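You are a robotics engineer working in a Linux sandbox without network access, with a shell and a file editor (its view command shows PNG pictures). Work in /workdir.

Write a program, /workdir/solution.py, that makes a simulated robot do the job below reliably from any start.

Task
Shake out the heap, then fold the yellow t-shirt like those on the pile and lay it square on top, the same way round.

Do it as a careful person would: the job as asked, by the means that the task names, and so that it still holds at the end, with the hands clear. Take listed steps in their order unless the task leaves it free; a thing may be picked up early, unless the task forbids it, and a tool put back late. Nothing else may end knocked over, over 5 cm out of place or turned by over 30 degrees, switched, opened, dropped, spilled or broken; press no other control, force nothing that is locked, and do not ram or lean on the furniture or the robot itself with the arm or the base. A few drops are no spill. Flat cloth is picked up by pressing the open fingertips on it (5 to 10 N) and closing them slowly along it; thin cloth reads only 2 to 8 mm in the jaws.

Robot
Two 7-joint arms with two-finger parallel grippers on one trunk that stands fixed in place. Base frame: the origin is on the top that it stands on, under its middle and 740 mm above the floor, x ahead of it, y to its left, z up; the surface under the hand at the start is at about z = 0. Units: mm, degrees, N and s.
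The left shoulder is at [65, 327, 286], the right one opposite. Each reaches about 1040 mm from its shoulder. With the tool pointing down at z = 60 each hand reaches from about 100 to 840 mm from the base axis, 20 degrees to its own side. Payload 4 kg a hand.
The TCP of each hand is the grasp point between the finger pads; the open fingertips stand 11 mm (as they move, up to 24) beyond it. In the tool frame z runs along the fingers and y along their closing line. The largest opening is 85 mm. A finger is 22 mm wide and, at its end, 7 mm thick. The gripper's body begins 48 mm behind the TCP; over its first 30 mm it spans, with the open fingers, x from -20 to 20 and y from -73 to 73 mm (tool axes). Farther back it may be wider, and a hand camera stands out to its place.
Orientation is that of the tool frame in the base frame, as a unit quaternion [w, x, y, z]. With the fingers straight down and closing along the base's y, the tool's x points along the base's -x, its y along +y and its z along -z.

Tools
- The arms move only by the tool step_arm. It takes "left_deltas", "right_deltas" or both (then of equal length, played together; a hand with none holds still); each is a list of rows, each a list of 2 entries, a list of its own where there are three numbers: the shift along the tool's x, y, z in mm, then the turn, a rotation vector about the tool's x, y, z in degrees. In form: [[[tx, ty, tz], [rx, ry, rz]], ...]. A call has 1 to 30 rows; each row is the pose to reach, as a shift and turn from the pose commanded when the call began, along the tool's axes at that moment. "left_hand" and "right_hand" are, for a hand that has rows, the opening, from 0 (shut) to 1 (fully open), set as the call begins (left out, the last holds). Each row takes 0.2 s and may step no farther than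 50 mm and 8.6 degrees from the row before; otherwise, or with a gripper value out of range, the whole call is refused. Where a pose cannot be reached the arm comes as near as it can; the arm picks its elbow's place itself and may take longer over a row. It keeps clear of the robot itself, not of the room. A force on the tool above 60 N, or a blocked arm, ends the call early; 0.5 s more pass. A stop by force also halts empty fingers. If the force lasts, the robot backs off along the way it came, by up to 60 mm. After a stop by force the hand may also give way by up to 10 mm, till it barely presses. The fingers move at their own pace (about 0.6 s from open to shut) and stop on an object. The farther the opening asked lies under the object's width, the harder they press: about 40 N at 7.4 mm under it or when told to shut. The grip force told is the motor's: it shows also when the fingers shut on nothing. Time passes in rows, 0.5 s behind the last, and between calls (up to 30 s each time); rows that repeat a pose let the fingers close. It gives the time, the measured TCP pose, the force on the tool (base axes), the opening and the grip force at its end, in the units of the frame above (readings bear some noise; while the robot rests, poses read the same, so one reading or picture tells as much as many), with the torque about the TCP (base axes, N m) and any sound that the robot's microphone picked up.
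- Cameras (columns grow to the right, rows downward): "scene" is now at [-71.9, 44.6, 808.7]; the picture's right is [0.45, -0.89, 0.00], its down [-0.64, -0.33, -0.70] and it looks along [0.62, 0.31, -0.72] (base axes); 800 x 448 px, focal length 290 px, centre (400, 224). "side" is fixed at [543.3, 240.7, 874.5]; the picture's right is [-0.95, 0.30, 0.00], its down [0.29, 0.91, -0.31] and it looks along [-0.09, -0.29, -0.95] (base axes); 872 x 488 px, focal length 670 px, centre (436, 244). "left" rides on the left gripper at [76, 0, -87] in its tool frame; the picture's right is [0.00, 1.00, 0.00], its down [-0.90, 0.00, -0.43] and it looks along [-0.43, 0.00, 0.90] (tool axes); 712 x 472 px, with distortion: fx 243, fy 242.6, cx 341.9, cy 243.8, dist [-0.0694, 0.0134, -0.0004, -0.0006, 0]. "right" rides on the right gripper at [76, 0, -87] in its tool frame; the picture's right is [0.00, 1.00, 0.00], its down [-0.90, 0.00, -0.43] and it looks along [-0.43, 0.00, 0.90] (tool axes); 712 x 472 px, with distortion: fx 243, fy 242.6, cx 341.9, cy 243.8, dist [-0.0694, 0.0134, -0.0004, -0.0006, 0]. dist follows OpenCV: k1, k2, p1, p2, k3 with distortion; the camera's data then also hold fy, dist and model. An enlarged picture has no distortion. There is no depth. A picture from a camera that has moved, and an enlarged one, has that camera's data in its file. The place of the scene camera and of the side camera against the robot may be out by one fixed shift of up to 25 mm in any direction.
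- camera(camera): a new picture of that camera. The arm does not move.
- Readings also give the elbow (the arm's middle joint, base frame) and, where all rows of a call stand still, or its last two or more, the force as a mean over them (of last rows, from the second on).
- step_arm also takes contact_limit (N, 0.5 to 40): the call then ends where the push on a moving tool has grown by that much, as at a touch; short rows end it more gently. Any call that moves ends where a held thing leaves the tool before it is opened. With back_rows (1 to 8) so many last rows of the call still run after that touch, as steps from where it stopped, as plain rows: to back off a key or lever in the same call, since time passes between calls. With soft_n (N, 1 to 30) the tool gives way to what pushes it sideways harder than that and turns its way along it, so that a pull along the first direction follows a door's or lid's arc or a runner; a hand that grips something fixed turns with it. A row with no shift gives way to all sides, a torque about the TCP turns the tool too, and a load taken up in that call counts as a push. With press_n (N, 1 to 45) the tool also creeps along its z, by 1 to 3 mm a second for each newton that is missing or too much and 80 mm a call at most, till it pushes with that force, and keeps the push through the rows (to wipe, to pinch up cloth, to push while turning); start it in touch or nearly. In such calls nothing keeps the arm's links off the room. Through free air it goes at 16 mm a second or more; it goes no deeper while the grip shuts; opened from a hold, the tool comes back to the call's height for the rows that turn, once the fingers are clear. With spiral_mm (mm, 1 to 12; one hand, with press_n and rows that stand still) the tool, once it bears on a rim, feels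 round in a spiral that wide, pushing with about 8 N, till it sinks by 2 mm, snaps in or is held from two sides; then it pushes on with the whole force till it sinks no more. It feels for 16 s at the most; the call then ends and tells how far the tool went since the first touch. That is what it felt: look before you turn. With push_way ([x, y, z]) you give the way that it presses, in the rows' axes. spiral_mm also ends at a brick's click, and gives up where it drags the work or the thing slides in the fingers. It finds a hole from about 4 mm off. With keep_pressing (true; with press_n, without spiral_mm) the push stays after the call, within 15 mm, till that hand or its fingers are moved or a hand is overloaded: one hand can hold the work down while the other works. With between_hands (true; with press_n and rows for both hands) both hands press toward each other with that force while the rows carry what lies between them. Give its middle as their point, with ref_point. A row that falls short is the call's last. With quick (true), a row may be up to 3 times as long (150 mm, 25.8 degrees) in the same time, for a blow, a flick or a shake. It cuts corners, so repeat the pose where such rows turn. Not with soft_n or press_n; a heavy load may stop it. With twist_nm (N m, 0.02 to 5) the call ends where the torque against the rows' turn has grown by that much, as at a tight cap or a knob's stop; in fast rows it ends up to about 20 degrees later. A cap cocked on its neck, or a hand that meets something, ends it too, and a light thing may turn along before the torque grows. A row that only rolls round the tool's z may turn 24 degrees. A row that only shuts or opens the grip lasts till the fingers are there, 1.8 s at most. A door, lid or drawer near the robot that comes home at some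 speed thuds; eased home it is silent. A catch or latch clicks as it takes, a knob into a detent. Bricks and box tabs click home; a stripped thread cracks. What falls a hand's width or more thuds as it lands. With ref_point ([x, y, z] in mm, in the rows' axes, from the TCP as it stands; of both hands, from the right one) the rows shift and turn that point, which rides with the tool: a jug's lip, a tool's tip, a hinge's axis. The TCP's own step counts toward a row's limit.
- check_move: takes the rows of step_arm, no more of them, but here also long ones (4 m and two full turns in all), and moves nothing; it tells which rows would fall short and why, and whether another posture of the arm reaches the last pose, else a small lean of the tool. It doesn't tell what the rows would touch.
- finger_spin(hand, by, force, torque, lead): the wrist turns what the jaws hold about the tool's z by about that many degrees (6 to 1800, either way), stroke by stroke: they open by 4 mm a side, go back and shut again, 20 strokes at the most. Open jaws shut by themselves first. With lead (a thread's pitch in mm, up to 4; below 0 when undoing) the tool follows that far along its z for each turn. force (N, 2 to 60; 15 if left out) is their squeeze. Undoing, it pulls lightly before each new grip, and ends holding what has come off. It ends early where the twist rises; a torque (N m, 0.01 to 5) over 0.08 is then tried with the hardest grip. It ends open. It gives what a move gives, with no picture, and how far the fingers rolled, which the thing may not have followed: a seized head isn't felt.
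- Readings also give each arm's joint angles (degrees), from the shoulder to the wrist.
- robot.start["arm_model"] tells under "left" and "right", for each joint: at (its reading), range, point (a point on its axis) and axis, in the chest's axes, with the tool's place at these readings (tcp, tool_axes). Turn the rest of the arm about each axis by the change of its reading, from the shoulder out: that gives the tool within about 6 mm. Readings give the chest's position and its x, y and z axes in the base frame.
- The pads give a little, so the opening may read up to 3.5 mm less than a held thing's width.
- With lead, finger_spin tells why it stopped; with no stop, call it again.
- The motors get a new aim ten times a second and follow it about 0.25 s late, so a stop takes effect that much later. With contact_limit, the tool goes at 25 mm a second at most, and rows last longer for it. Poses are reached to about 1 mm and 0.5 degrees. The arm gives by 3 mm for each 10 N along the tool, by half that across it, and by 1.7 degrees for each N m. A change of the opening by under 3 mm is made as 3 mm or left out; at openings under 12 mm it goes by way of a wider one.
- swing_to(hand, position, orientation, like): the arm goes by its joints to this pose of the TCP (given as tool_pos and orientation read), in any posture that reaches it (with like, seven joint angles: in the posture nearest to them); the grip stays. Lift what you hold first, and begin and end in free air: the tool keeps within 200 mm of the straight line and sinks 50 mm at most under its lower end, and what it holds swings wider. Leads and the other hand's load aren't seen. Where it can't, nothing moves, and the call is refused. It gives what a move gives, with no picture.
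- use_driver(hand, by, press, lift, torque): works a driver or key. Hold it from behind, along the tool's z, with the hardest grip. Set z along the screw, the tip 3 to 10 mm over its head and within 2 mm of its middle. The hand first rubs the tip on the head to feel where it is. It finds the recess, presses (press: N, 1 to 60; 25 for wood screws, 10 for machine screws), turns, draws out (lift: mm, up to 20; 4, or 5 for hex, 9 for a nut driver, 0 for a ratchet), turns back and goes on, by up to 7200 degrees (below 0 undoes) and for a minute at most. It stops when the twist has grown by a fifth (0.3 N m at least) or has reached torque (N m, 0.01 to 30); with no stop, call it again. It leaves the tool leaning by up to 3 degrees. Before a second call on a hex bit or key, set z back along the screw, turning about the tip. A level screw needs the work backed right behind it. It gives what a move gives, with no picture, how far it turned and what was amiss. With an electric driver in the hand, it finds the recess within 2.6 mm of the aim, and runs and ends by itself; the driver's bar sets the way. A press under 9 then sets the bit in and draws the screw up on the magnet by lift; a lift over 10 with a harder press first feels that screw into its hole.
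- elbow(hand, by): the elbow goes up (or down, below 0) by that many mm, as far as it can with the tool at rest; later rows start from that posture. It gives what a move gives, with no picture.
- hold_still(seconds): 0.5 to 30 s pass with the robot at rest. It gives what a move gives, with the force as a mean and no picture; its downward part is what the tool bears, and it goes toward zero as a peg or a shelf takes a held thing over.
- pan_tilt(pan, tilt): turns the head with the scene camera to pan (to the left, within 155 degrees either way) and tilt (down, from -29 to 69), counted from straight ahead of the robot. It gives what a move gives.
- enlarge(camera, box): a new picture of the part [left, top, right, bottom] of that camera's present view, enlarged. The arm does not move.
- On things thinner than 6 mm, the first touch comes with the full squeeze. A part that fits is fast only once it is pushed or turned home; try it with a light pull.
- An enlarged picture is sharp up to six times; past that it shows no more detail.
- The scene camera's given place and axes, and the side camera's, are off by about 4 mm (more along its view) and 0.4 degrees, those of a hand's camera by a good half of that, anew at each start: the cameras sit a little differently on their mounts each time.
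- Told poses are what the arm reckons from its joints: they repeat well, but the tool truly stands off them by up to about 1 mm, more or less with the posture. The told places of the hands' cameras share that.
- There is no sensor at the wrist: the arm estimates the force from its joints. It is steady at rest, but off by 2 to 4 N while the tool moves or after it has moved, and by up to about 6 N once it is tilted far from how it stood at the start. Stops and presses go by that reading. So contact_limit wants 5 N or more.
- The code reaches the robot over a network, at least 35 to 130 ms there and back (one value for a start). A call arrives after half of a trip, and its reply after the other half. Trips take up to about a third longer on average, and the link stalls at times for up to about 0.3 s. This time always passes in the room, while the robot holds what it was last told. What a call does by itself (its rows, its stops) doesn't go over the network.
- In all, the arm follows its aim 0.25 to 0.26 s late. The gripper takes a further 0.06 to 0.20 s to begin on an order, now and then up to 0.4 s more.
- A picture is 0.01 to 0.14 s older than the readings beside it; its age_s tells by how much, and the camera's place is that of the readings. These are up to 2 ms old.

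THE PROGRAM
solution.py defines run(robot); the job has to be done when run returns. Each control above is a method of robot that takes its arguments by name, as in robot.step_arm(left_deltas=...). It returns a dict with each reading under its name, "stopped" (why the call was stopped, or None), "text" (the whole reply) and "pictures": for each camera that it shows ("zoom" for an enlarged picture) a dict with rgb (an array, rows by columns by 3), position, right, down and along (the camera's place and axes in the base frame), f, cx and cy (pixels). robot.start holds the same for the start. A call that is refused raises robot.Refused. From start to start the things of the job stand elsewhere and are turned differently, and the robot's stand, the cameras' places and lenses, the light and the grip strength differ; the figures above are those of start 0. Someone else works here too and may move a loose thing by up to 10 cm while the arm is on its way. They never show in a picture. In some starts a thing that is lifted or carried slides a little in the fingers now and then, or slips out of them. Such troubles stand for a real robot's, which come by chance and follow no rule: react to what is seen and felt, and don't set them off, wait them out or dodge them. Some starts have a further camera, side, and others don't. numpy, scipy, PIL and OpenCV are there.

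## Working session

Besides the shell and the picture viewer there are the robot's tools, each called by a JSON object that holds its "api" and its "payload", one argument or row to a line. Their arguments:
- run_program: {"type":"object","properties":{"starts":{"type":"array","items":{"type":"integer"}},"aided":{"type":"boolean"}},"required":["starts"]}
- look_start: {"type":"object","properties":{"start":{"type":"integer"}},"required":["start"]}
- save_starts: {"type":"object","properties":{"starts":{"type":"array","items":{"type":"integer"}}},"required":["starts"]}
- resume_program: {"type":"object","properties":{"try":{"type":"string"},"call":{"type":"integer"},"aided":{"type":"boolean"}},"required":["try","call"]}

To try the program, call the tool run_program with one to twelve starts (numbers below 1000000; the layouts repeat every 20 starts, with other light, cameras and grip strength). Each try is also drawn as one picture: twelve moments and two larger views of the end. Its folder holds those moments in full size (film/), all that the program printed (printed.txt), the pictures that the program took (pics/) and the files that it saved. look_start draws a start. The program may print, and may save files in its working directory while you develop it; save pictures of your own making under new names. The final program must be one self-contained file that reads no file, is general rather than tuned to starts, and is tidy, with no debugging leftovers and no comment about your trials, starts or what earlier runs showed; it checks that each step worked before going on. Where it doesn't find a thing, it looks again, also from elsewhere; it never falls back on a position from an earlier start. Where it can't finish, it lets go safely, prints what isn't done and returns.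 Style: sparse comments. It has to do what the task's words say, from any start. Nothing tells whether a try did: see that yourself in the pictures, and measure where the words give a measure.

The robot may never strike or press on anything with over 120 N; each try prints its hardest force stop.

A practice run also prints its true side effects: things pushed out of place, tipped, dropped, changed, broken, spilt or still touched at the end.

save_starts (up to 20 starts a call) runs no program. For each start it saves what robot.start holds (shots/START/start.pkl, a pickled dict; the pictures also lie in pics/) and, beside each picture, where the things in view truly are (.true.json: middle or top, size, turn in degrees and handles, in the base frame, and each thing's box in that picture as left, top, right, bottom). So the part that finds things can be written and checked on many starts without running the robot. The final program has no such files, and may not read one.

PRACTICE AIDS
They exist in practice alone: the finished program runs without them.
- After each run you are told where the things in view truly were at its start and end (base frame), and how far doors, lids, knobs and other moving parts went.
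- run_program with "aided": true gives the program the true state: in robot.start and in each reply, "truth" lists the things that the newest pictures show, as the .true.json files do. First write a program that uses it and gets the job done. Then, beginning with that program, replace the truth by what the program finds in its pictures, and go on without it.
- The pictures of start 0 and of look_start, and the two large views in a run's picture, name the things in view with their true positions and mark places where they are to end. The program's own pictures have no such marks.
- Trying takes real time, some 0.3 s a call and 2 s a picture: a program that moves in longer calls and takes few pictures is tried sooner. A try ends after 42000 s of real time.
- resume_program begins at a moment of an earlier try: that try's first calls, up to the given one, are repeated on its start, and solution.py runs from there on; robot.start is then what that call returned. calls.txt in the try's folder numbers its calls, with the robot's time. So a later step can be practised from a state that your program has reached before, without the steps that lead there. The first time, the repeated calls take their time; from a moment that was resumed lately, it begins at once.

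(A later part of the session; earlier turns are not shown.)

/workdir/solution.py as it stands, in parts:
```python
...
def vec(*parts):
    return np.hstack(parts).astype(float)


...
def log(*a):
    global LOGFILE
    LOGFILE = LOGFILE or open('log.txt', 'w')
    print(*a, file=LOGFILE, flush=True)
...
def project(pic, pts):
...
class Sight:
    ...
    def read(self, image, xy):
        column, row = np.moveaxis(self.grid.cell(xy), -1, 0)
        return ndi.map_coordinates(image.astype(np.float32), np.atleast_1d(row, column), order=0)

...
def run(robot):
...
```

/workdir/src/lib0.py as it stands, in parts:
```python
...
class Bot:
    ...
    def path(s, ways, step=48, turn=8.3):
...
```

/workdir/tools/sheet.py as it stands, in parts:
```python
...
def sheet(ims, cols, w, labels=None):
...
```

```bash
cd /workdir && cat src/motion.py; cat tools/final.py tools/packets.py; ls runs | tail -30
```

```text
# ---------------------------------------------------------------- arms

LEFT, RIGHT = HANDS = ('left', 'right')
OTHER = {LEFT: RIGHT, RIGHT: LEFT}
TIP = 24.0  # the shut fingertips stand this far beyond the TCP
WRIST_PLAY = 158.0
# Balls round the camera, its counterpart and the jaws: their places from the fingertips in the tool's axes, and radii.
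HAND = np.array([(76, 0, -111, 33), (60, 0, -165, 33), (-38, 0, -135, 22), (0, 52, -75, 22), (0, -52, -75, 22), (0, 0, -75, 30), (0, 0, -30, 22)])
MAST = np.array([(0, 0, 50), (40, 0, 100), (0, 0, 150)] + [(-.08 * z, 0, z) for z in range(200, 850, 50)])


def pose(xy, z, yaw, lean=(0, 0)):
    """Place of the shut fingertips, bearing of the camera's side, and the fingers' lean as a level vector in degrees."""
    return vec(xy[:2], z, yaw, lean)


def at_height(p, z):
    return pose(p, z, p[3], p[4:])


def pointing(lean):
    angle = norm(lean)[..., None]
    return np.concatenate([np.radians(lean) * np.sinc(angle / 180), -np.cos(np.radians(angle))], -1)


def orientation(p):
    return Rot.from_rotvec(vec(-across(p[4:]), 0), degrees=True) * Rot.from_euler('ZX', [p[3], 180], degrees=True)


class Arms:
    def __init__(self, robot):
        self.robot, self.now = robot, robot.start
        self.shoulder, self.links, self.pose = {}, {}, {}
        for hand in HANDS:
            model = robot.start['arm_model'][hand]
            joints = np.array(model['point']) + robot.start['chest position']
            self.shoulder[hand] = vec(joints[0][:2], joints[1][2])
            ends = np.vstack([joints[[1, 3, 5]], vec(model['tcp']) + robot.start['chest position']])
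            self.links[hand] = norm(np.diff(ends, axis=0)) + [0, 0, TIP]
            self.pose[hand] = self.read_pose(hand, 0)

    def turn(self, hand):
        return Rot.from_quat(np.roll(self.now[hand + '_orientation'], -1))

    def tip(self, hand):
        return vec(self.now[hand + '_tool_pos']) + self.turn(hand).apply(UP * TIP)

    def width(self, hand):
        return self.now[hand + '_grip_width']

    def force(self, hand):
        return vec(self.now[hand + '_ft_force'])

    def swivel(self, hand):
        return abs(self.now[hand + '_joint angles'][2])

    def read_pose(self, hand, near):
        fingers = self.turn(hand).apply(UP)
        lean = unit(fingers[:2]) * np.degrees(np.arccos(np.clip(-fingers[2], -1, 1)))
        level = Rot.from_rotvec(vec(across(lean), 0), degrees=True) * self.turn(hand)
        return vec(self.tip(hand), near + wrap(bearing(level.apply([1, 0, 0])) - near), lean)

    def at(self, hand, xy=None, z=None, yaw=None):
        """The hand's present pose with these parts changed."""
        p = self.pose[hand]
        return pose(*[old if new is None else new for old, new in zip((p[:2], p[2], p[3]), (xy, z, yaw))], p[4:])

    def heading(self, hand, p):
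        return bearing(vec(p)[:2] - self.shoulder[hand][:2])

    def plain(self, hand, xy, z):
        return pose(xy, z, self.heading(hand, xy))

    def bends(self, hand, p, lean):
        """Turn of the arm, then its shoulder, elbow and wrist angles, with the elbow uppermost."""
        upper, fore, tool = self.links[hand]
        fingers = pointing(lean)
        d = p[:3] - tool * fingers - self.shoulder[hand]
        r, z = norm(d[..., :2]), d[..., 2]
        elbow = np.arccos(np.clip((r * r + z * z - upper ** 2 - fore ** 2) / (2 * upper * fore), -1, 1))
        shoulder = np.arctan2(r, z) - np.arctan2(fore * np.sin(elbow), upper + fore * np.cos(elbow))
        outward = (d[..., :2] * fingers[..., :2]).sum(-1) / r
        wrist = np.arccos(np.clip(outward * np.sin(shoulder + elbow) + fingers[..., 2] * np.cos(shoulder + elbow), -1, 1))
        return np.degrees([np.arctan2(d[..., 1], d[..., 0]), shoulder, elbow, wrist])

    def reaching_lean(self, hand, p, along=None, limit=100):
        """The lean nearest to the pose's own, changed along one bearing, with which the arm gets there."""
        heading = self.heading(hand, p)
        changes = np.arange(-limit, limit, .5)
        leans = p[4:] + changes[np.argsort(np.abs(changes)), None] * way(heading if along is None else along)
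        turn, _, elbow, wrist = self.bends(hand, p, leans)
        good = (elbow > 28) & (elbow < 139) & (wrist < 106) & (np.abs(wrap(turn - heading)) < 60)
        return leans[good.argmax()] if good.any() else None

    def reachable(self, hand, p, along=None, limit=100):
        """The pose with its lean and yaw changed as far as the arm needs."""
        lean = self.reaching_lean(hand, p, along, limit)
        lean = p[4:] if lean is None else lean
        turn = self.bends(hand, p, lean)[0]
        return pose(p, p[2], np.clip(p[3], turn - WRIST_PLAY, turn + WRIST_PLAY), lean)

    def balls(self, hand, p):
        """Centres and radii of balls that cover the arm in this pose."""
        p = self.reachable(hand, p)
        (turn, slope, _, _), (upper, _, tool) = self.bends(hand, p, p[4:]), self.links[hand]
        shoulder, fingers = self.shoulder[hand], pointing(p[4:])
        joints = [shoulder * [1, 1, 0], shoulder, shoulder + upper * vec(way(turn) * way(slope)[1], way(slope)[0]),
                  p[:3] - tool * fingers, p[:3] - 120 * fingers]
        arm = np.vstack([np.linspace(a, b, 9)[1:] for a, b in zip(joints, joints[1:])])
        return np.vstack([arm, p[:3] + orientation(p).apply(HAND[:, :3])]), vec([50] * 24, [45] * 8, HAND[:, 3])

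    def gap(self, poses):
        """The room between the two arms; a hand without a pose stays where it is."""
        (a, ra), (b, rb) = (self.balls(h, poses.get(h, self.pose[h])) for h in HANDS)
        return (norm(a[:, None] - b) - ra[:, None] - rb).min()

    def from_mast(self, hand, p):
        centres, radii = self.balls(hand, p)
        return (norm(centres[:, None] - MAST) - radii[:, None]).min() - 45

    def least_gap(self, *ways):
        """The least room between the arms on the way from the first of these poses to the last."""
        at, least = {**self.pose, **ways[0]}, self.gap(ways[0])
        for goal in ways[1:]:
            n = int(max(np.abs(p - at[h]).max() for h, p in goal.items()) / 45) + 1
            for k in np.arange(1, n + 1) / n:
                least = min(least, self.gap({h: at[h] + (goal.get(h, at[h]) - at[h]) * k for h in HANDS}))
            at.update(goal)
        return least

    def swing(self, hand, p):
        aim = self.reachable(hand, p)
        turn, shoulder, elbow, wrist = self.bends(hand, aim, aim[4:])
        sign = 1 if hand == LEFT else -1
        like = vec(-sign * turn, shoulder, 0, elbow, 0, wrist, sign * (turn - aim[3]))
        self.now = self.robot.swing_to(hand=hand, position=(p[:3] - orientation(aim).apply(UP * TIP)).tolist(),
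                                       orientation=np.roll(orientation(aim).as_quat(), 1).tolist(), like=like.tolist())
        self.pose[hand] = p

    def raise_elbow(self, hand, play=22):
        """Takes the elbow back to the top if it has wandered; the tool stays at rest."""
        if play < self.swivel(hand) < 85 and abs(self.now[hand + '_joint angles'][1]) > 12:
            self.now = self.robot.elbow(hand=hand, by=150)

    def settle(self, hand, play):
        """Restores the usual posture, by a swing if need be; tells whether the arm has it."""
        self.raise_elbow(hand)
        try:
            if self.swivel(hand) > play:
                self.swing(hand, self.pose[hand])
        except self.robot.Refused:
            log('REFUSED')  #DEV
            return False
        return True

    def aimed(self, hand):
        """The TCP's commanded place and turn: a pressing tool stands back from its aim."""
        fingers = self.turn(hand).apply(UP)
        push = -self.force(hand) @ fingers
        return vec(self.now[hand + '_tool_pos']) + fingers * .3 * push * (push > 5), self.turn(hand)

    def rows(self, ways, step, twist):
        """Cuts a list of {hand: pose} into rows of TCP places and turns, short enough for the tool and for every joint."""
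        def state(hand, p):
            p = self.reachable(hand, p)
            angles, turn = self.bends(hand, p, p[4:]), orientation(p)
            return p[:3] - turn.apply(UP * TIP), turn, vec(angles, angles[0] - p[3])

        def length(a, b):
            return max(norm(b[0] - a[0]) / step, np.degrees((a[1].inv() * b[1]).magnitude()) / twist, np.abs(b[2] - a[2]).max() / 10.5, 1e-6)

        def between(a, b, k):
            return a[0] + k * (b[0] - a[0]), a[1] * Rot.from_rotvec(k * (a[1].inv() * b[1]).as_rotvec()), a[2] + k * (b[2] - a[2])

        at = {h: self.pose[h] for h in HANDS if any(h in w for w in ways)}
        rows = [{h: (*self.aimed(h), state(h, p)[2]) for h, p in at.items()}]
        for goal in ways:
            goal = {**at, **goal}
            n = int(max(np.abs(goal[h] - at[h]).max() for h in at) / 12) + 1
            fine = [rows[-1]] + [{h: state(h, at[h] + (goal[h] - at[h]) * k) for h in at} for k in np.arange(1, n + 1) / n]
            cost = np.cumsum([0] + [max(length(a[h], b[h]) for h in at) for a, b in zip(fine, fine[1:])])
            for c in np.linspace(0, cost[-1], int(np.ceil(cost[-1])) + 1)[1:]:
                i = min(np.searchsorted(cost, c), n)
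                rows.append({h: between(fine[i - 1][h], fine[i][h], (c - cost[i - 1]) / (cost[i] - cost[i - 1])) for h in at})
            at = goal
        return rows[1:], at

    def deltas(self, rows):
        call = {}
        for hand in rows[0]:
            origin, turn = self.aimed(hand)
            call[hand + '_deltas'] = [[turn.inv().apply(r[hand][0] - origin).tolist(),
                                       (turn.inv() * r[hand][1]).as_rotvec(degrees=True).tolist()] for r in rows]
        return call

    def move(self, *ways, step=46, grip=None, **options):
        """Runs through the poses, with the openings (mm) set first; tells whether the hands got to the last."""
        grip = grip or {}
        ways = [{**{h: self.pose[h] for h in grip}, **(ways[0] if ways else {})}, *ways[1:]]
        if step > 48:
            options['quick'] = True
        rows, goal = self.rows(ways, step, 16 if step > 48 else 8)
        for first in range(0, len(rows), 30):
            part = rows[first:first + 30]
            self.now = self.robot.step_arm(**self.deltas(part), **{h + '_hand': w / 85 for h, w in grip.items()}, **options)
            if self.now['stopped'] or any(norm(self.aimed(h)[0] - part[-1][h][0]) > 8 for h in goal):
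                break
        arrived = all(norm(self.tip(h) - goal[h][:3]) < 14 for h in goal)
        for hand, p in goal.items():
            self.pose[hand] = p if arrived else self.read_pose(hand, p[3])
        return arrived

    def viewpoint(self, hand, target, z=400, beside=None):
        """A pose from which the hand's camera looks down on the target, clear of the other hand's pose if that is given."""
        heading = self.heading(hand, target)
        for tilt in sorted(np.arange(-30, 66, 2.0), key=lambda t: abs(t - 12)):
            c, s = way(tilt)
            back = 76 * c - 111 * s + (z + 76 * s + 111 * c) * np.tan(np.radians(tilt - 12))
            p = pose(target[:2] - way(heading) * back, z, heading, way(heading) * tilt)
            if (p[:2] - self.shoulder[hand][:2]) @ way(heading) > 230 and self.reaching_lean(hand, p, limit=.5) is not None:
                if beside is None or self.gap({hand: p, OTHER[hand]: beside}) > 50:
                    return p
        return self.plain(hand, self.shoulder[hand][:2] + way(heading) * 300, z)

    def picture(self, camera):
        pic = self.robot.camera(camera=camera)['pictures'][camera]
        if camera in HANDS:
            pic['other arm'] = self.balls(OTHER[camera], self.pose[OTHER[camera]])
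        return pic


"final.py out run...: the last two pictures of each run, cropped round the pile"
import sys,re,glob,cv2,numpy as np; sys.path[:0]=['/workdir','/workdir/tools']
import solution as S; from tops import pic; from sheet import sheet
ims=[];lab=[]; N=2
for a in sys.argv[2:]:
    if a.startswith('n='): N=int(a[2:]); continue
    L=open(f'/workdir/runs/{a}/log.txt').read()
    m=re.findall(r'\npile (?:now )?\[\s*(\S+)\s+(\S+)\]',L)[-1]; c=S.vec(float(m[0]),float(m[1]),55)
    for f in sorted(glob.glob(f'/workdir/runs/{a}/pics/*.png'))[-N:]:
        p=pic(a,f.split('/')[-1][:3]); u,v=S.project(p,c); r=190*p['f']/((c-p['position'])@p['along']); k=200/r
        ims.append(cv2.warpAffine(p['rgb'][...,::-1],np.array([[k,0,200-k*u],[0,k,190-k*v]]),(400,380),flags=cv2.INTER_CUBIC)); lab.append(a[9:]+' '+p['name'])
cv2.imwrite(sys.argv[1],sheet(ims,4,400,lab))
import sys,re,ast,glob; sys.path[:0]=['/workdir','/workdir/tools','/tmp']
from cases import *; import cv2; from sheet import sheet
ims=[];lab=[]
for run in sys.argv[1:]:
    L,P=index(run); txt='\n'.join(L); ns=[]
    for i,l in enumerate(L):
        if i in P and 'side' not in l: ns.append(P[i])
        m=re.match(r'pile now \[(.*?)\] (\S+) \[(.*?)\] (\S+)',l)
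        if m: pile=S.Pile(*V(m[1]),float(m[2]),*V(m[3]),float(m[4]))
        if l.startswith('stack '):
            g=S.Grid(pile.frame.origin,170,1.25,S.bearing(pile.frame.x)); row=[]
            for n in ns[-2:]:
                p=pic(run,n); rgb,seen=S.look_down(p,g,56); sh=np.log(rgb[...,0].astype(np.float32)+5); r=cv2.GaussianBlur(sh,(0,0),8)-cv2.GaussianBlur(sh,(0,0),2)
                im=rgb[...,::-1].copy(); e=g.cell(p['position'][:2]).astype(int); cv2.circle(im,tuple(e.tolist()),3,(0,0,255),-1)
                cv2.rectangle(im,*[tuple(g.cell(pile.frame(s*107,s*122)).astype(int).tolist()) for s in (1,-1)],(255,0,0),1)
                row+=[im[::-1]]
            ims.append(np.hstack(row)); lab.append(run)
cv2.imwrite('/tmp/s.png',sheet(ims,3,ims[0].shape[1],lab))
016_start207
016_start208
016_start209
016_start212
016_start215
016_start217
017_start220
017_start222
017_start224
017_start225
017_start226
017_start230
017_start231
017_start233
017_start234
017_start236
017_start238
017_start239
018_start240
018_start243
018_start244
018_start245
018_start247
018_start248
018_start249
018_start250
018_start254
018_start256
018_start257
018_start258
```

```bash
cd /workdir && python3 tools/final.py v/f.png 018_start243 018_start249 018_start256 018_start257 018_start240 018_start244 && for r in 243 249 256 257 240 244 245 248 250 254 258; do echo == $r; grep -E "^stack|   stack|halved" runs/018_start$r/log.txt | tail -3 | cut -c1-260; done
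```

```text
== 243
   halved [586.  72.] 126 length 243 skew 12.0 mark 54.0 [0.0, 0.067, 0.0, 0.006, 0.017]
   stack 8.5 side 1 gap 70 mast [236, 150, 236, 102] [387. 167.   0. 126.   3.  -4.] [490.  27.   0. -54.  -3.   4.] | [337. 539. 252. 115.   3.  -7.] [406. 379. 252. -65.   5.  24.] | [156. 455.  60. 115.  -5. -19.] [229. 296.  60. -65.  -3.   7.]
stack [ 2. -9.] -2.7 [197. 221.] 84.0 mark [-12. -44.] out 7
== 249
   halved [628. 138.] 145 length 250 skew 18.0 mark 65.0 [0.0, 0.0, 0.0, 0.006, 0.016]
   stack 7.4 side 1 gap 29 mast [236, 144, 236, 108] [409. 164.   0. -35.   4.  -3.] [552.  64.   0. -35.  -4.   3.] | [359. 652. 253. -51.   5.  -6.] [457. 507. 253. -51.  15.  48.] | [202. 526.  61. -51.   5.  -6.] [311. 390.  61. -51.   0.  11.]
stack [-0.  0.] 1.9 [215. 235.] 58.0 mark [-18. -40.] out 14
== 256
   halved [434. -55.] 113 length 234 skew 15.0 mark 57.0 [0.0, 0.0, 0.0, 0.016, 0.025]
   stack 2.4 side 1 gap 29 mast [213, 236, 217, 219] [262.  83.   0. -67.   2.  -5.] [330. -77.   0. -67.  -2.   5.] | [ 581. -201.  253. -136.    6.  -18.] [ 461. -328.  253. -136.    6.    6.] | [ 445.  -62.   61. -136.   -6.   -6.] [ 320. -184.   61. -133. 
stack [2. 4.] 0.3 [215. 228.] 60.0 mark [-14. -47.] out 11
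== 257
   halved [ 489. -188.] 141 length 247 skew -3.000000000000001 mark 54.0 [0.0, 0.0, 0.0, 0.009, 0.02]
   stack 11.9 side -1 gap 20 mast [49, 157, 236, 177] [402.  15.   0. -39.   4.  -3.] [538. -94.   0. -39.  -4.   3.] | [ 90. 119. 251. -41.   6.  -5.] [221.   4. 251. -41.  -6.   5.] | [226. 272.  59. -41. -16. -30.] [354. 155.  59. -41.  -6.   5.]
stack [-1. -5.] 2.2 [200. 235.] 64.0 mark [  5. -58.] out 9
== 240
   halved [ 506. -114.] 145 length 239 skew 0 mark 49.0 [0.0, 0.0, 0.0, 0.018, 0.028]
   stack 5.8 side 1 gap 29 mast [236, 159, 236, 158] [287. -88.   0. -35.   4.  -3.] [ 430. -187.    0.  -35.   -4.    3.] | [324. 508. 254. -34.   7.  -4.] [463. 403. 254. -34.  11.  31.] | [215. 343.  62. -34. -10. -29.] [358. 244.  62. -34.  -7.   4.]
stack [-7. -2.] 1.8 [219. 229.] 62.0 mark [  1. -49.] out 8
== 244
   halved [ 495. -195.] 141 length 250 skew 12.0 mark 60.0 [0.0, 0.0, 0.0, 0.003, 0.021]
   stack 29.6 side -1 gap 24 mast [78, 20, 213, 150] [408.   7.   0. -39.   4.  -3.] [ 544. -101.    0.  -39.   -4.    3.] | [ 59. 172. 252. -75.   2.  -8.] [105.   4. 252. -75.  -2.   8.] | [254. 225.  60. -75.  -8.  -2.] [299.  57.  60. -75.  -2.   8.]
stack [-1.  7.] -0.6 [200. 239.] 66.0 mark [-16. -52.] out 13
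== 245
   halved [ 451. -228.] 111 length 239 skew 2.9999999999999996 mark 55.0 [0.0, 0.0, 0.0, 0.016, 0.028]
   stack 11.3 side -1 gap 24 mast [70, 114, 236, 182] [480. -10.   0. -69.   2.  -5.] [ 541. -173.    0.  -69.   -2.    5.] | [ 81. 145. 254. -53.   5.  -6.] [186.   6. 254. -53.  -5.   6.] | [242. 268.  62. -53. -14. -21.] [346. 129.  62. -53.  -5.   6.]
stack [-5.  3.] -0.1 [205. 234.] 68.0 mark [ -6. -55.] out 7
== 248
   halved [ 493. -183.] 141 length 248 skew 12.0 mark 61.0 [0.0, 0.0, 0.0, 0.016, 0.027]
   stack 13.3 side -1 gap 29 mast [96, 139, 236, 186] [407.  19.   0. -39.   4.  -3.] [542. -89.   0. -39.  -4.   3.] | [ 80. 173. 252. -45.  13. -13.] [202.  49. 252. -45. -13.  13.] | [225. 317.  60. -45.  -9. -34.] [345. 190.  60. -45. -13.  13.]
stack [-3.  6.] -1.2 [197. 238.] 68.0 mark [-14. -46.] out 14
== 250
   halved [552. -46.] 140 length 243 skew -3.6739403974420594e-16 mark 53.0 [0.0, 0.0, 0.0, 0.008, 0.023]
   stack 2.8 side 1 gap 29 mast [236, 154, 236, 140] [337.  -2.   0. -40.   4.  -3.] [ 471. -113.    0.  -40.   -4.    3.] | [443. 490. 253. -70.   3.  -8.] [495. 324. 253. -70.  19.  16.] | [255. 421.  61. -70.  -3. -10.] [314. 258.  61. -70.  -3.   8.]
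stack [-0.  5.] 0.4 [225. 235.] 60.0 mark [ -5. -54.] out 9
== 254
   halved [ 496. -196.] 131 length 247 skew 15.0 mark 62.0 [0.0, 0.0, 0.0, 0.002, 0.014]
   stack 14.5 side -1 gap 21 mast [36, 158, 236, 178] [447.  18.   0. -49.   3.  -4.] [ 561. -113.    0.  -49.   -3.    4.] | [ 86. 106. 253. -40.   6.  -5.] [219.  -7. 253. -40.  -6.   5.] | [218. 262.  61. -40. -18. -33.] [348. 147.  61. -40.  -6.   5.]
stack [ 1. -0.] 0.5 [211. 238.] 58.0 mark [-19. -44.] out 8
== 258
   halved [588.  72.] 127 length 247 skew 15.0 mark 58.0 [0.0, 0.15, 0.0, 0.002, 0.008]
   stack 5.1 side 1 gap 78 mast [236, 141, 236, 141] [388. 163.   0. 127.   3.  -4.] [493.  25.   0. -53.  -3.   4.] | [370. 582. 253. 136.   6.  -6.] [486. 451. 253. -44.  23.  35.] | [232. 439.  61. 136.  -2. -13.] [356. 317.  61. -44.  -6.   6.]
stack [2. 1.] -0.3 [220. 234.] 60.0 mark [-12. -42.] out 12
```

View /workdir/v/f.png

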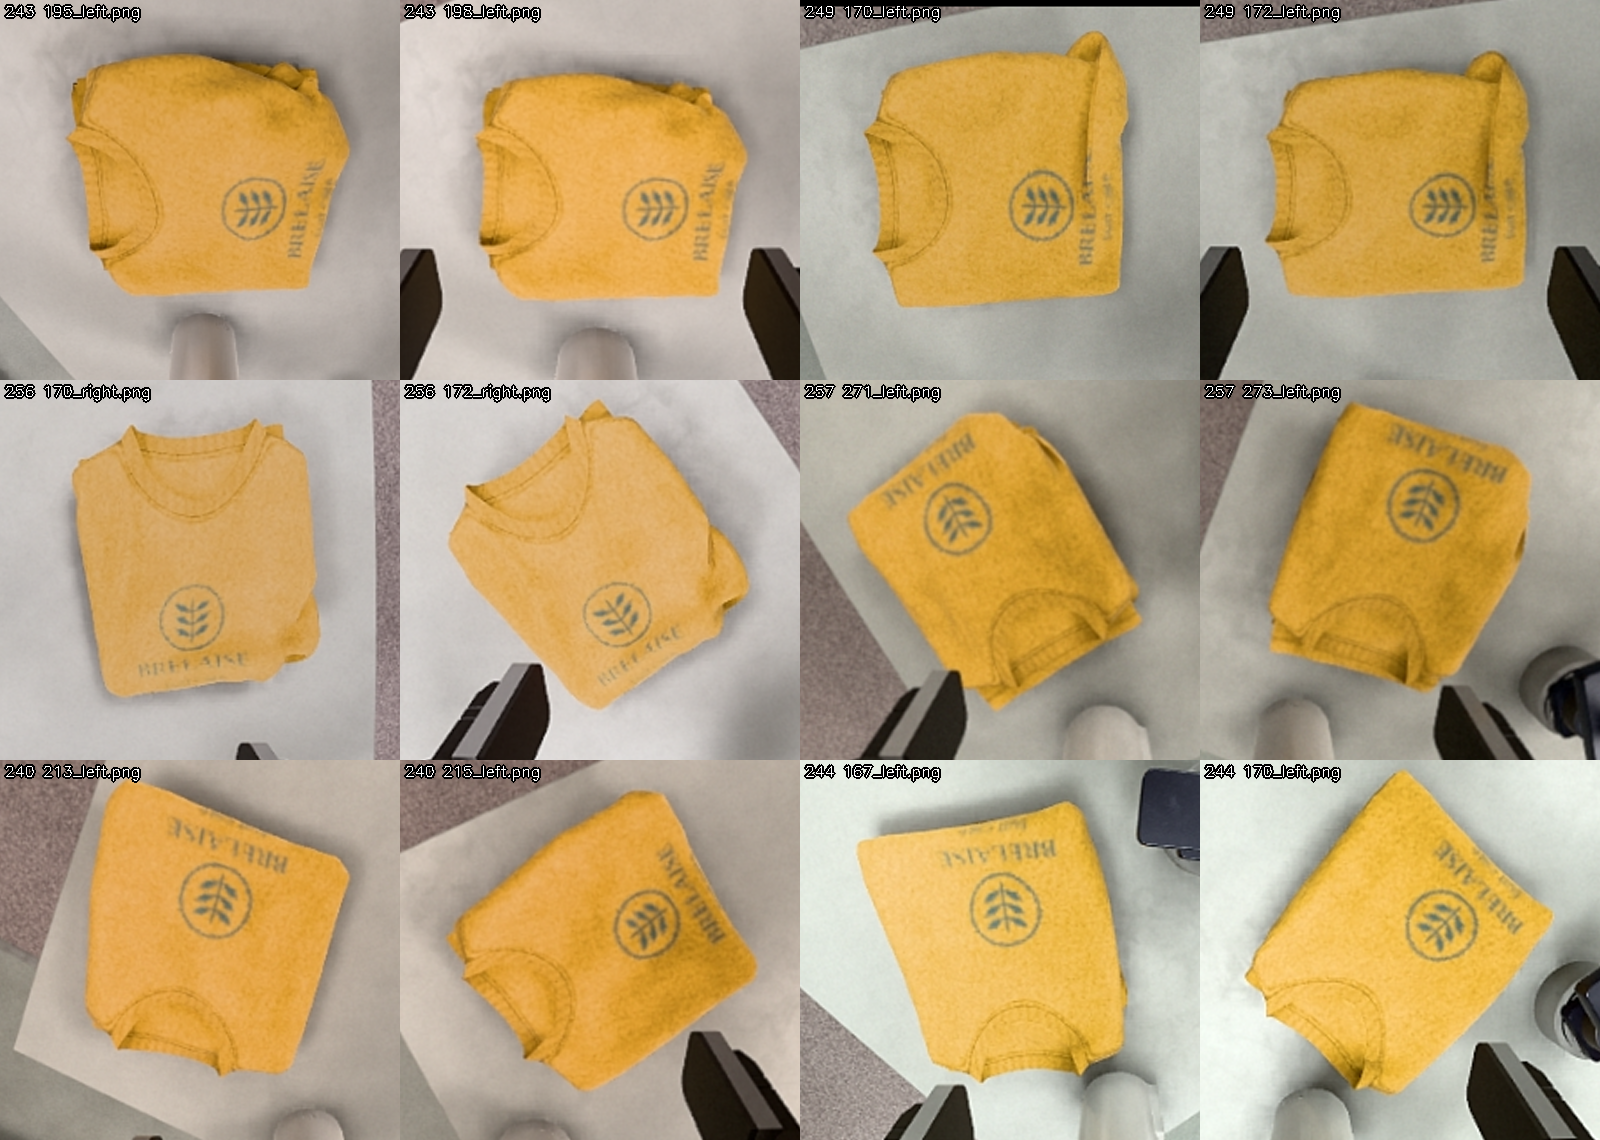

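```bash
cd /workdir && tail -60 runs/018_start249/log.txt | cut -c1-250; ls runs/018_start249/pics | tail -20; ls runs/018_start249; cat tools/tops.py tools/sheet.py tools/cases.py
```

```text
  #94 t=165.7 take_pair/pinch 2 L[563. 373.  25.] F[-2.  1.  4.] w38.9 q[  1.  46.  10.  94. -11.  40. -37.] R[388. 161.  25.] F[2. 0. 2.] w38.4 q[ 65.  55.  18.  74. -18.  53.   7.]  
  #95 t=167.6 take_pair/pinch 3 L[563. 373.  26.] F[ 1. -1.  7.] w3.6 q[  1.  46.   9.  95. -11.  39. -37.] R[389. 161.  26.] F[1. 0. 5.] w3.6 q[ 65.  55.  18.  74. -18.  53.   7.]  
  #96 t=169.1 take_pair/pinch 1 L[559. 372.  28.] F[ 1.  0. -1.] w3.6 q[  1.  46.  10.  95. -11.  40. -37.] R[387. 158.  30.] F[ 2.  2. -0.] w3.6 q[ 66.  55.  18.  74. -18.  54.   6.]  
  #97 t=171.4 spread/carry 8 L[563. 338. 310.] F[ 0.  1. -1.] w3.6 q[  6.  28.  13.  70.  -7.  84. -48.] R[402. 108. 310.] F[-0.  1. -0.] w3.6 q[ 61.  35.  20.  58. -11.  88.  10.]  
  #98 t=174.8 spread/shake 10 L[563. 338. 310.] F[ 0. -2. -1.] w3.6 q[  6.  28.  13.  70.  -6.  84. -49.] R[402. 108. 310.] F[ 1. -1.  0.] w3.6 q[ 61.  34.  19.  60. -11.  87.  11.]  
  #99 camera side truth [[418, 66, 81], [580, 337, 54], [603, 378, 139], [373, 62, 122]] [469, 248, 55] 0.13 299.0 C [[613, 371, 150], [546, 414, 142], [346, 69, 129], [372, 49, 131]]
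span 280
  #100 t=176.8 halve/spread 3 L[443. 423. 274.] F[ 1. -1. -2.] w3.6 q[ -2.  14.  15.  97.  -5.  70. -36.] R[282. 193. 275.] F[ 2. -1.  0.] w3.6 q[ 76.  37.  19.  61. -11.  82.  -5.]  
  #101 t=179.3 halve/spread 9 L[681. 255.  35.] F[ 1. -1.  0.] w3.6 q[ 11.  58.  11.  63. -12.  60. -54.] R[520.  25.  35.] F[-0.  0.  1.] w3.6 q[ 45.  53.  15.  78. -16.  51.  28.]  
  #102 camera side truth [[354, 98, 2], [518, 387, 2], [628, 349, 1], [355, 54, 14]] [422, 280, 2] 0.48 36.0 C [[707, 277, 20], [521, 393, 11], [351, 42, 10], [503, -5, 13]]
  #103 t=181.5 spread/release 1 L[679. 255.  33.] F[ 3. -1. -0.] w35.6 q[ 12.  58.  11.  64. -12.  59. -54.] R[518.  25.  34.] F[2. 1. 3.] w36.4 q[ 45.  53.  15.  78. -16.  51.  28.]  
  #104 t=182.8 spread/release 4 L[715. 231. 127.] F[ 1.  1. -2.] w35.6 q[ 12.  59.  12.  44. -11.  78. -58.] R[554.   1. 127.] F[ 1. -1. -2.] w36.4 q[ 42.  47.  17.  70. -14.  64.  31.]  
  #105 t=185.6 measure_pile/view_pile 7 R[ 434. -502.  355.] F[0. 0. 1.] w36.4 q[ 11.  16.  49.  83. -12.  86.  13.]  
  #106 t=188.8 measure_pile/view_pile 9 L[254. 456. 365.] F[ 1. -1. -2.] w85.1 q[ -5. -13.  21. 106.   5.  86.  -8.]  
  #107 camera left truth [[354, 98, 2], [521, 387, 2], [632, 346, 1], [355, 54, 14]] [426, 280, 4] 0.5 35.0 C [[719, 269, 9], [523, 393, 11], [351, 42, 10], [511, -15, 12]]
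  #108 t=190.0 measure_pile/view_pile 2 L[361. 556. 363.] F[ 1.  1. -2.] w85.1 q[-8. -1. 28. 98.  0. 71. -0.]  
  #109 camera left truth [[354, 98, 2], [521, 387, 2], [632, 346, 1], [355, 54, 14]] [426, 280, 4] 0.5 35.0 C [[719, 269, 9], [523, 393, 11], [351, 42, 10], [511, -15, 12]]
pile now [317. 524.] 128.8 [200. 225.] 32.0
  #110 t=193.0 look/view 7 L[459. 326. 424.] F[ 1. -1. -1.] w85.1 q[ 9.  2.  9. 84. -0. 81.  0.] R[476.  28. 425.] F[0. 2. 2.] w85.1 q[50. 25. 19. 55. -9. 89.  6.]  
  #111 camera left truth [[354, 98, 2], [521, 387, 2], [632, 346, 1], [355, 54, 14]] [426, 280, 4] 0.5 35.0 C [[719, 269, 9], [523, 393, 11], [351, 42, 10], [511, -15, 12]]
  #112 camera right truth [[354, 98, 2], [521, 387, 2], [632, 346, 1], [355, 54, 14]] [426, 280, 4] 0.5 35.0 C [[719, 269, 9], [523, 393, 11], [351, 42, 10], [511, -15, 12]]
   sight 6 [518. 197.]
   ink 2975
   neck 18.5
   halved [628. 138.] 145 length 250 skew 18.0 mark 65.0 [0.0, 0.0, 0.0, 0.006, 0.016]
   stack 7.4 side 1 gap 29 mast [236, 144, 236, 108] [409. 164.   0. -35.   4.  -3.] [552.  64.   0. -35.  -4.   3.] | [359. 652. 253. -51.   5.  -6.] [457. 507. 253. -51.  15.  48.] | [202. 526.  61. -51.   5.  -6.] [311. 390.  61. -51.   0.  11.]
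  #113 t=196.5 stack/pinch 7 L[406. 165. 224.] F[ 2.  1. -2.] w38.4 q[ 21.  12.  -4. 109.  -0.  53.  10.] R[551.  65. 224.] F[ 0. -2. -0.] w38.1 q[ 46.  52.  30.  44. -28.  91. -61.]  
  #114 t=197.7 settle/raise_elbow elbow R[552.  65. 225.] F[1. 0. 2.] w38.1 q[ 43.  51.  21.  44. -21.  90. -64.]  NOTE ['right hand out of reach, approached as far as the arm can: row 1']
  #115 t=199.3 stack/pinch 5 L[408. 165.  31.] F[-1.  1. -1.] w38.4 q[ 23.  35.  -2. 123.  -0.  17.  11.] R[554.  63.  30.] F[2. 1. 3.] w38.1 q[ 44.  61.  18.  60. -23.  64. -59.]  
  #116 t=200.3 stack/pinch 2 L[408. 165.  28.] F[-2.  1.  4.] w38.4 q[ 23.  36.  -1. 123.  -0.  16.  11.] R[553.  63.  29.] F[2. 1. 1.] w38.1 q[ 44.  61.  18.  60. -23.  64. -59.]  
  #117 t=202.0 stack/pinch 3 L[408. 164.  29.] F[ 0. -1. 10.] w6.7 q[ 24.  35.  -1. 123.  -0.  16.  11.] R[554.  63.  29.] F[1. 0. 7.] w3.9 q[ 44.  61.  18.  60. -23.  64. -58.]  
  #118 t=203.6 stack/pinch 1 L[406. 166.  33.] F[ 2. -1. -2.] w6.4 q[ 24.  35.  -1. 123.  -0.  18.  11.] R[553.  62.  32.] F[ 0. -1. -0.] w3.9 q[ 44.  61.  18.  59. -22.  65. -59.]  
  #119 t=209.3 advance/stack 22 L[198. 526. 460.] F[ 1. -1. -1.] w6.4 q[ -0. -14.  46.  87.   2. 104.  97.] R[289. 370. 453.] F[ 2.  1. -0.] w3.6 q[  88.   40.   30.   34.   -8.   74. -121.]  
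  #120 camera side truth [[182, 525, 358], [167, 523, 187], [268, 474, 92], [188, 483, 303]] [181, 571, 345] 0.1 453.0 C [[352, 424, 207], [183, 585, 403], [162, 516, 192], [275, 354, 366]]
  #121 camera left truth [[181, 525, 358], [168, 523, 187], [268, 473, 93], [187, 482, 303]] [181, 571, 345] 0.1 453.0 C [[353, 423, 207], [182, 585, 403], [162, 516, 192], [275, 354, 366]]
  #122 t=211.0 stack/raise_elbow elbow L[198. 526. 460.] F[ 1.  0. -1.] w6.4 q[-21. -10.  34.  87.  -2. 104. 104.]  NOTE ['left hand out of reach, approached as far as the arm can: row 1']
  #123 t=212.5 stack/raise_elbow elbow R[289. 370. 454.] F[0. 3. 1.] w3.6 q[  82.   40.   12.   34.    6.   74. -126.]  NOTE ['right hand out of reach, approached as far as the arm can: row 1']
  #124 t=216.0 advance/stack 14 L[357. 654. 275.] F[ 1. -4. -4.] w6.4 q[-28.  23.  36.  88. -22.  78. 120.] R[451. 490. 269.] F[1. 6. 2.] w3.6 q[  60.   60.   -4.   36.   -8.   35. -108.]  
  #125 camera side truth [[341, 651, 175], [296, 618, 54], [325, 511, 43], [342, 600, 123]] [345, 696, 160] 0.13 271.0 C [[347, 711, 217], [296, 619, 43], [322, 498, 48], [479, 506, 246]]
  #126 camera left truth [[343, 652, 174], [296, 618, 54], [325, 511, 43], [349, 606, 120]] [346, 696, 161] 0.13 270.0 C [[347, 711, 217], [296, 619, 43], [322, 498, 49], [479, 506, 246]]
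  #127 t=219.0 advance/stack 11 L[199. 529.  85.] F[ 1. -1. -2.] w6.4 q[-40.  20.  30. 140. -34.  31. 152.] R[311. 386.  86.] F[3. 1. 0.] w3.6 q[  70.   69.    3.   30.   -6.   71. -119.]  
  #128 camera side truth [[243, 582, 43], [284, 609, 43], [325, 511, 42], [298, 566, 57]] [242, 619, 43] 0.27 97.0 C [[323, 660, 43], [170, 550, 67], [322, 372, 72], [469, 531, 61]]
  #129 camera left truth [[243, 582, 43], [284, 609, 43], [325, 511, 42], [298, 566, 57]] [242, 619, 43] 0.27 97.0 C [[323, 660, 43], [170, 550, 67], [322, 372, 71], [469, 531, 61]]
  #130 t=220.4 stack/release 1 L[201. 530.  84.] F[ 2.  0. -2.] w28.3 q[-40.  21.  30. 139. -34.  32. 151.] R[310. 385.  84.] F[ 2. -1. -0.] w27.7 q[  70.   69.    3.   29.   -6.   72. -119.]  
  #131 t=222.2 stack/release 5 L[143. 551. 175.] F[ 0. -1. -3.] w28.3 q[-41.   6.  40. 131. -12.  51. 141.] R[320. 325. 175.] F[2. 1. 1.] w27.7 q[  67.   54.    2.   46.   -6.   70. -115.]  
  #132 t=226.3 stack/pat 14 R[ 428. -502.  356.] F[ 1. -1.  1.] w27.7 q[-8. 13. 22. 83. -5. 85.  5.]  
  #133 t=229.9 stack/pat 15 L[308. 407. 145.] F[-1. -1. -1.] w28.3 q[  7.  11.  29. 131.  -9.  42. -10.]  
  #134 t=231.3 stack/pat 4 L[307. 407.  79.] F[2. 2. 0.] w28.3 q[ -1.  22.  23. 137. -21.  27.   2.]  
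  #135 t=232.3 stack/pat 2 L[307. 407. 146.] F[ 0. -1. -0.] w28.3 q[  6.  11.  29. 132. -10.  42.  -9.]  
  #136 t=234.3 stack/pat 3 L[434. 508. 145.] F[ 0. -1. -2.] w28.3 q[ -6.  27.  28. 107. -16.  50.   2.]  
  #137 t=235.7 stack/pat 4 L[434. 509.  79.] F[ 1. -0.  1.] w28.3 q[ -8.  34.  25. 112. -22.  39.   8.]  
  #138 t=237.5 stack/pat 2 L[436. 509. 143.] F[ 0.  1. -2.] w28.3 q[ -6.  28.  28. 107. -17.  50.   3.]  
  #139 t=239.0 stacked/view_pile 1 R[ 432. -504.  354.] F[3. 2. 0.] w27.7 q[-8. 14. 22. 83. -5. 84.  6.]  
  #140 t=240.5 stacked/view_pile 4 L[247. 467. 364.] F[ 1.  0. -3.] w85.1 q[  2. -15.  28. 107.   7.  86. -11.]  
  #141 camera left truth [[242, 582, 43], [285, 609, 43], [325, 511, 42], [299, 566, 57]] [243, 620, 44] 0.29 78.0 C [[323, 660, 43], [159, 544, 53], [320, 368, 54], [471, 530, 45]]
  #142 t=241.7 stacked/view_pile 2 L[359. 559. 362.] F[ 0. -1. -0.] w85.1 q[-1. -0. 37. 98.  0. 71.  0.]  
  #143 camera left truth [[242, 582, 43], [285, 609, 43], [325, 511, 42], [299, 566, 57]] [243, 620, 44] 0.29 78.0 C [[323, 660, 43], [159, 544, 53], [320, 368, 54], [471, 530, 45]]
stack [-0.  0.] 1.9 [215. 235.] 58.0 mark [-18. -40.] out 14
  #144 t=243.9 withdraw 3 L[430. 503. 355.] F[-1.  1. -1.] w85.1 q[ 0. 14. 33. 84. -7. 84.  8.]  
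  #145 t=244.9 withdraw 2 R[ 432. -503.  354.] F[1. 0. 1.] w27.7 q[-8. 13. 22. 83. -5. 84.  5.]  
137_left.json
137_left.png
138_right.json
138_right.png
147_side.json
147_side.png
148_left.json
148_left.png
153_side.json
153_side.png
154_left.json
154_left.png
156_side.json
156_side.png
157_left.json
157_left.png
170_left.json
170_left.png
172_left.json
172_left.png
calls.txt
film
film.png
log.txt
pics
printed.txt
sight01.png
sight02.png
sight03.png
sight04.png
sight05.png
sight06.png
solution.py
"tops.py out run n1,n2 n3,n4 ... : merged top views (x up, y left). options c=x,y h=half r=res z= cols="
import sys,glob,json,numpy as np,cv2; sys.path[:0]=['/workdir','/workdir/tools']
import solution as S
from sheet import sheet
def pic(run,n):
    f=glob.glob(f'/workdir/runs/{run}/pics/{int(n):03d}_*.png')[0]; p=json.load(open(f[:-4]+'.json'))
    p=p.get('camera_data',p)
    for k in('position','right','down','along'): p[k]=np.array(p[k],float)
    p['rgb']=np.ascontiguousarray(cv2.imread(f)[...,::-1]); p['name']=f.split('/')[-1]; return p
def top(pics,c,h,r,z):
    g=S.Grid(c,h,r); best=np.full(g.xy.shape[:2],np.inf); im=np.zeros(g.xy.shape[:2]+(3,),np.uint8)
    for p in pics:
        rgb,seen=S.look_down(p,g,z); a=S.norm(g.xy-p['position'][:2]); t=seen&(a<best); best[t]=a[t]; im[t]=rgb[t]
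    im=np.ascontiguousarray(im[::-1,::-1].transpose(1,0,2)[...,::-1])
    for k in range(-1000,1200,100):
        for j in range(-1000,1200,100):
            cv2.circle(im,(int((c[1]+h-j)/r),int((c[0]+h-k)/r)),1,(255,0,0),-1)
    return im
def pairs(run):
    L=sorted(f.split('/')[-1] for f in glob.glob(f'/workdir/runs/{run}/pics/*.png')); out=[]
    for a,b in zip(L,L[1:]):
        if 'left' in a and 'right' in b and int(b[:3])==int(a[:3])+1 and pic(run,a[:3])['position'][2]>300: out.append((a[:3],b[:3]))
    return out
if __name__=='__main__':
    o=dict(c='420,30',h=380,r=1.3,z=4,cols=3); ims=[]; lab=[]
    for a in sys.argv[2:]:
        if '=' in a: k,v=a.split('='); o[k]=v; continue
        if '_start' in a: run=a; continue
        for ns in (pairs(run)[2:] if a=='all' else [pairs(run)[int(a)]] if a[0]=='-' else [a.split(',')]):
            ims.append(top([pic(run,n) for n in ns],[float(v) for v in o['c'].split(',')],float(o['h']),float(o['r']),float(o['z']))); lab.append(run[4:]+' '+','.join(ns))
    cv2.imwrite(sys.argv[1],sheet(ims,int(o['cols']),ims[0].shape[1],lab))
import cv2, numpy as np, sys
def sheet(ims, cols, w, labels=None):
    out=[]
    h=max(int(im.shape[0]*w/im.shape[1]) for im in ims)
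    for i,im in enumerate(ims):
        r=cv2.resize(im,(w,int(im.shape[0]*w/im.shape[1])),interpolation=cv2.INTER_AREA)
        c=np.zeros((h,w,3),np.uint8); c[:r.shape[0]]=r
        if labels: 
            cv2.putText(c,str(labels[i]),(4,16),0,0.5,(0,0,0),3);cv2.putText(c,str(labels[i]),(4,16),0,0.5,(255,255,255),1)
        out.append(c)
    while len(out)%cols: out.append(np.zeros_like(out[0]))
    return np.vstack([np.hstack(out[i:i+cols]) for i in range(0,len(out),cols)])
if __name__=='__main__':
    o,cols,w=sys.argv[1],int(sys.argv[2]),int(sys.argv[3]); fs=sys.argv[4:]
    cv2.imwrite(o,sheet([cv2.imread(f) for f in fs],cols,w,[f[-32:] for f in fs]))
"every look after a lay in a run's log, as a test case"
import sys,re,ast,pickle,numpy as np; sys.path[:0]=['/workdir','/workdir/tools']
import solution as S; from tops import pic; from looks import index
S.log=lambda *a:None
class R: start=pickle.load(open('/workdir/shots/0/start.pkl','rb'))
V=lambda s:np.array(s.split(),float)
def cases(run):
    L,P=index(run); sp=[]; ns=[]; T=None; out=[]; held={}; poses={}
    for i,l in enumerate(L):
        m=re.match(r'pile \[(.*?)\] (\S+) \[(.*?)\] (\S+) table \[(.*?)\] (\S+)',l)
        if m: rm=(S.vec(V(m[1]),float(m[2]),V(m[3]),float(m[4])),V(m[5]),float(m[6]))
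        m=re.search(r' t=(\S+)',l)
        if m: t=float(m[1])
        if re.search(r'/spread \d+ L',l): sp.append([V(v) for v in re.findall(r' [LR]\[([^\]]*)\]',l)]); ns=[]; rel=None
        if 'spread/release' in l and rel is None: rel=re.findall(r' ([LR])\[',l)
        if 'look/view' in l: looking=True
        elif i not in P and 'TRUE' not in l: looking=False
        if i in P and looking: ns.append(P[i])
        m=re.search(r'truth (\[\[.*?\]\]) (\[.*?\])',l)
        if m: T=np.array(ast.literal_eval(m[1])+[ast.literal_eval(m[2])],float)
        m=re.search(r'sight \d+ \[(.*?)\]',l)
        if m and len(sp)>1 and ns:
            l0,r0=sp[-1]; o=(l0+r0)[:2]/2; y=S.unit((l0-r0)[:2]); x=S.across(y); x=x*np.sign(x@((sp[-2][0]+sp[-2][1])[:2]/2-o))
            span=float(re.findall(r'\nspan (\d+)','\n'.join(L[:i]))[-1]); nxt=' '.join(L[i+1:i+7])
            kind='half' if any('halve/spread' in x for x in L[max(i-45,0):i]) and span<300 else 'ends' if len(rel)==1 or any('by_ends' in x for x in L[i-22:i]) else 'pair'
            g=re.search(r'shirt fit \S+ \[(.*?)\] \[(.*?)\]',nxt)
            out.append(dict(run=run,t=t,ns=ns,lay=(o,x,y),span=span,kind=kind,centre=V(m[1]),room=rm,truth=T,grips=(V(g[1]),V(g[2])) if g else None,
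                            held={h:p[:2] for h,p in zip(S.HANDS,sp[-1]) if h[0].upper() not in rel})); sp=[]; ns=[]
    return out
def load(c,z=3):
    p,off,a=c['room']; r=S.Room((np.array([S.way(a+90*k) for k in range(4)]),off),S.Arms(R)); r.put_pile(S.Pile(*p)); r.top=41
    pics=[pic(c['run'],n) for n in c['ns']]
    return pics,r,S.Sight(pics,r,c['centre'],z),S.Frame(*c['lay'])
if __name__=='__main__':
    for a in sys.argv[1:]:
        for c in cases(a): print(a,c['t'],c['kind'],c['ns'],c['span'],c['grips'],list(c['held']))
```

```bash
cd /workdir && cat > tools/tuckfilm.py <<'E'
"tuckfilm.py out run...: the pictures taken during the last stack, cropped round the pile"
import sys,re,glob,cv2,numpy as np; sys.path[:0]=['/workdir','/workdir/tools']
import solution as S; from tops import pic; from sheet import sheet
ims=[];lab=[]
for a in sys.argv[2:]:
    L=open(f'/workdir/runs/{a}/log.txt').read()
    m=re.findall(r'\npile (?:now )?\[\s*(\S+)\s+(\S+)\]',L)[-1]
    fs=sorted(glob.glob(f'/workdir/runs/{a}/pics/*.png'))
    for f,z,R in zip([fs[i] for i in (-8,-6,-4,-3,-1)],(200,120,55,55,55),(260,240,200,200,190)):
        c=S.vec(float(m[0]),float(m[1]),z)
        p=pic(a,f.split('/')[-1][:3]); u,v=S.project(p,c); r=R*p['f']/((c-p['position'])@p['along']); k=190/r
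        if z==55 and R==200 and 'side' not in f and 'scene' not in f: ims.append(cv2.resize(p['rgb'][...,::-1],(380,340)))
        else: ims.append(cv2.warpAffine(p['rgb'][...,::-1],np.array([[k,0,190-k*u],[0,k,170-k*v]]),(380,340),flags=cv2.INTER_CUBIC))
        lab.append(a[9:]+' '+p['name'])
cv2.imwrite(sys.argv[1],sheet(ims,5,380,lab))
E
python3 tools/tuckfilm.py v/f.png 018_start243 018_start249 018_start256 018_start257
```

```text
(no output)
```

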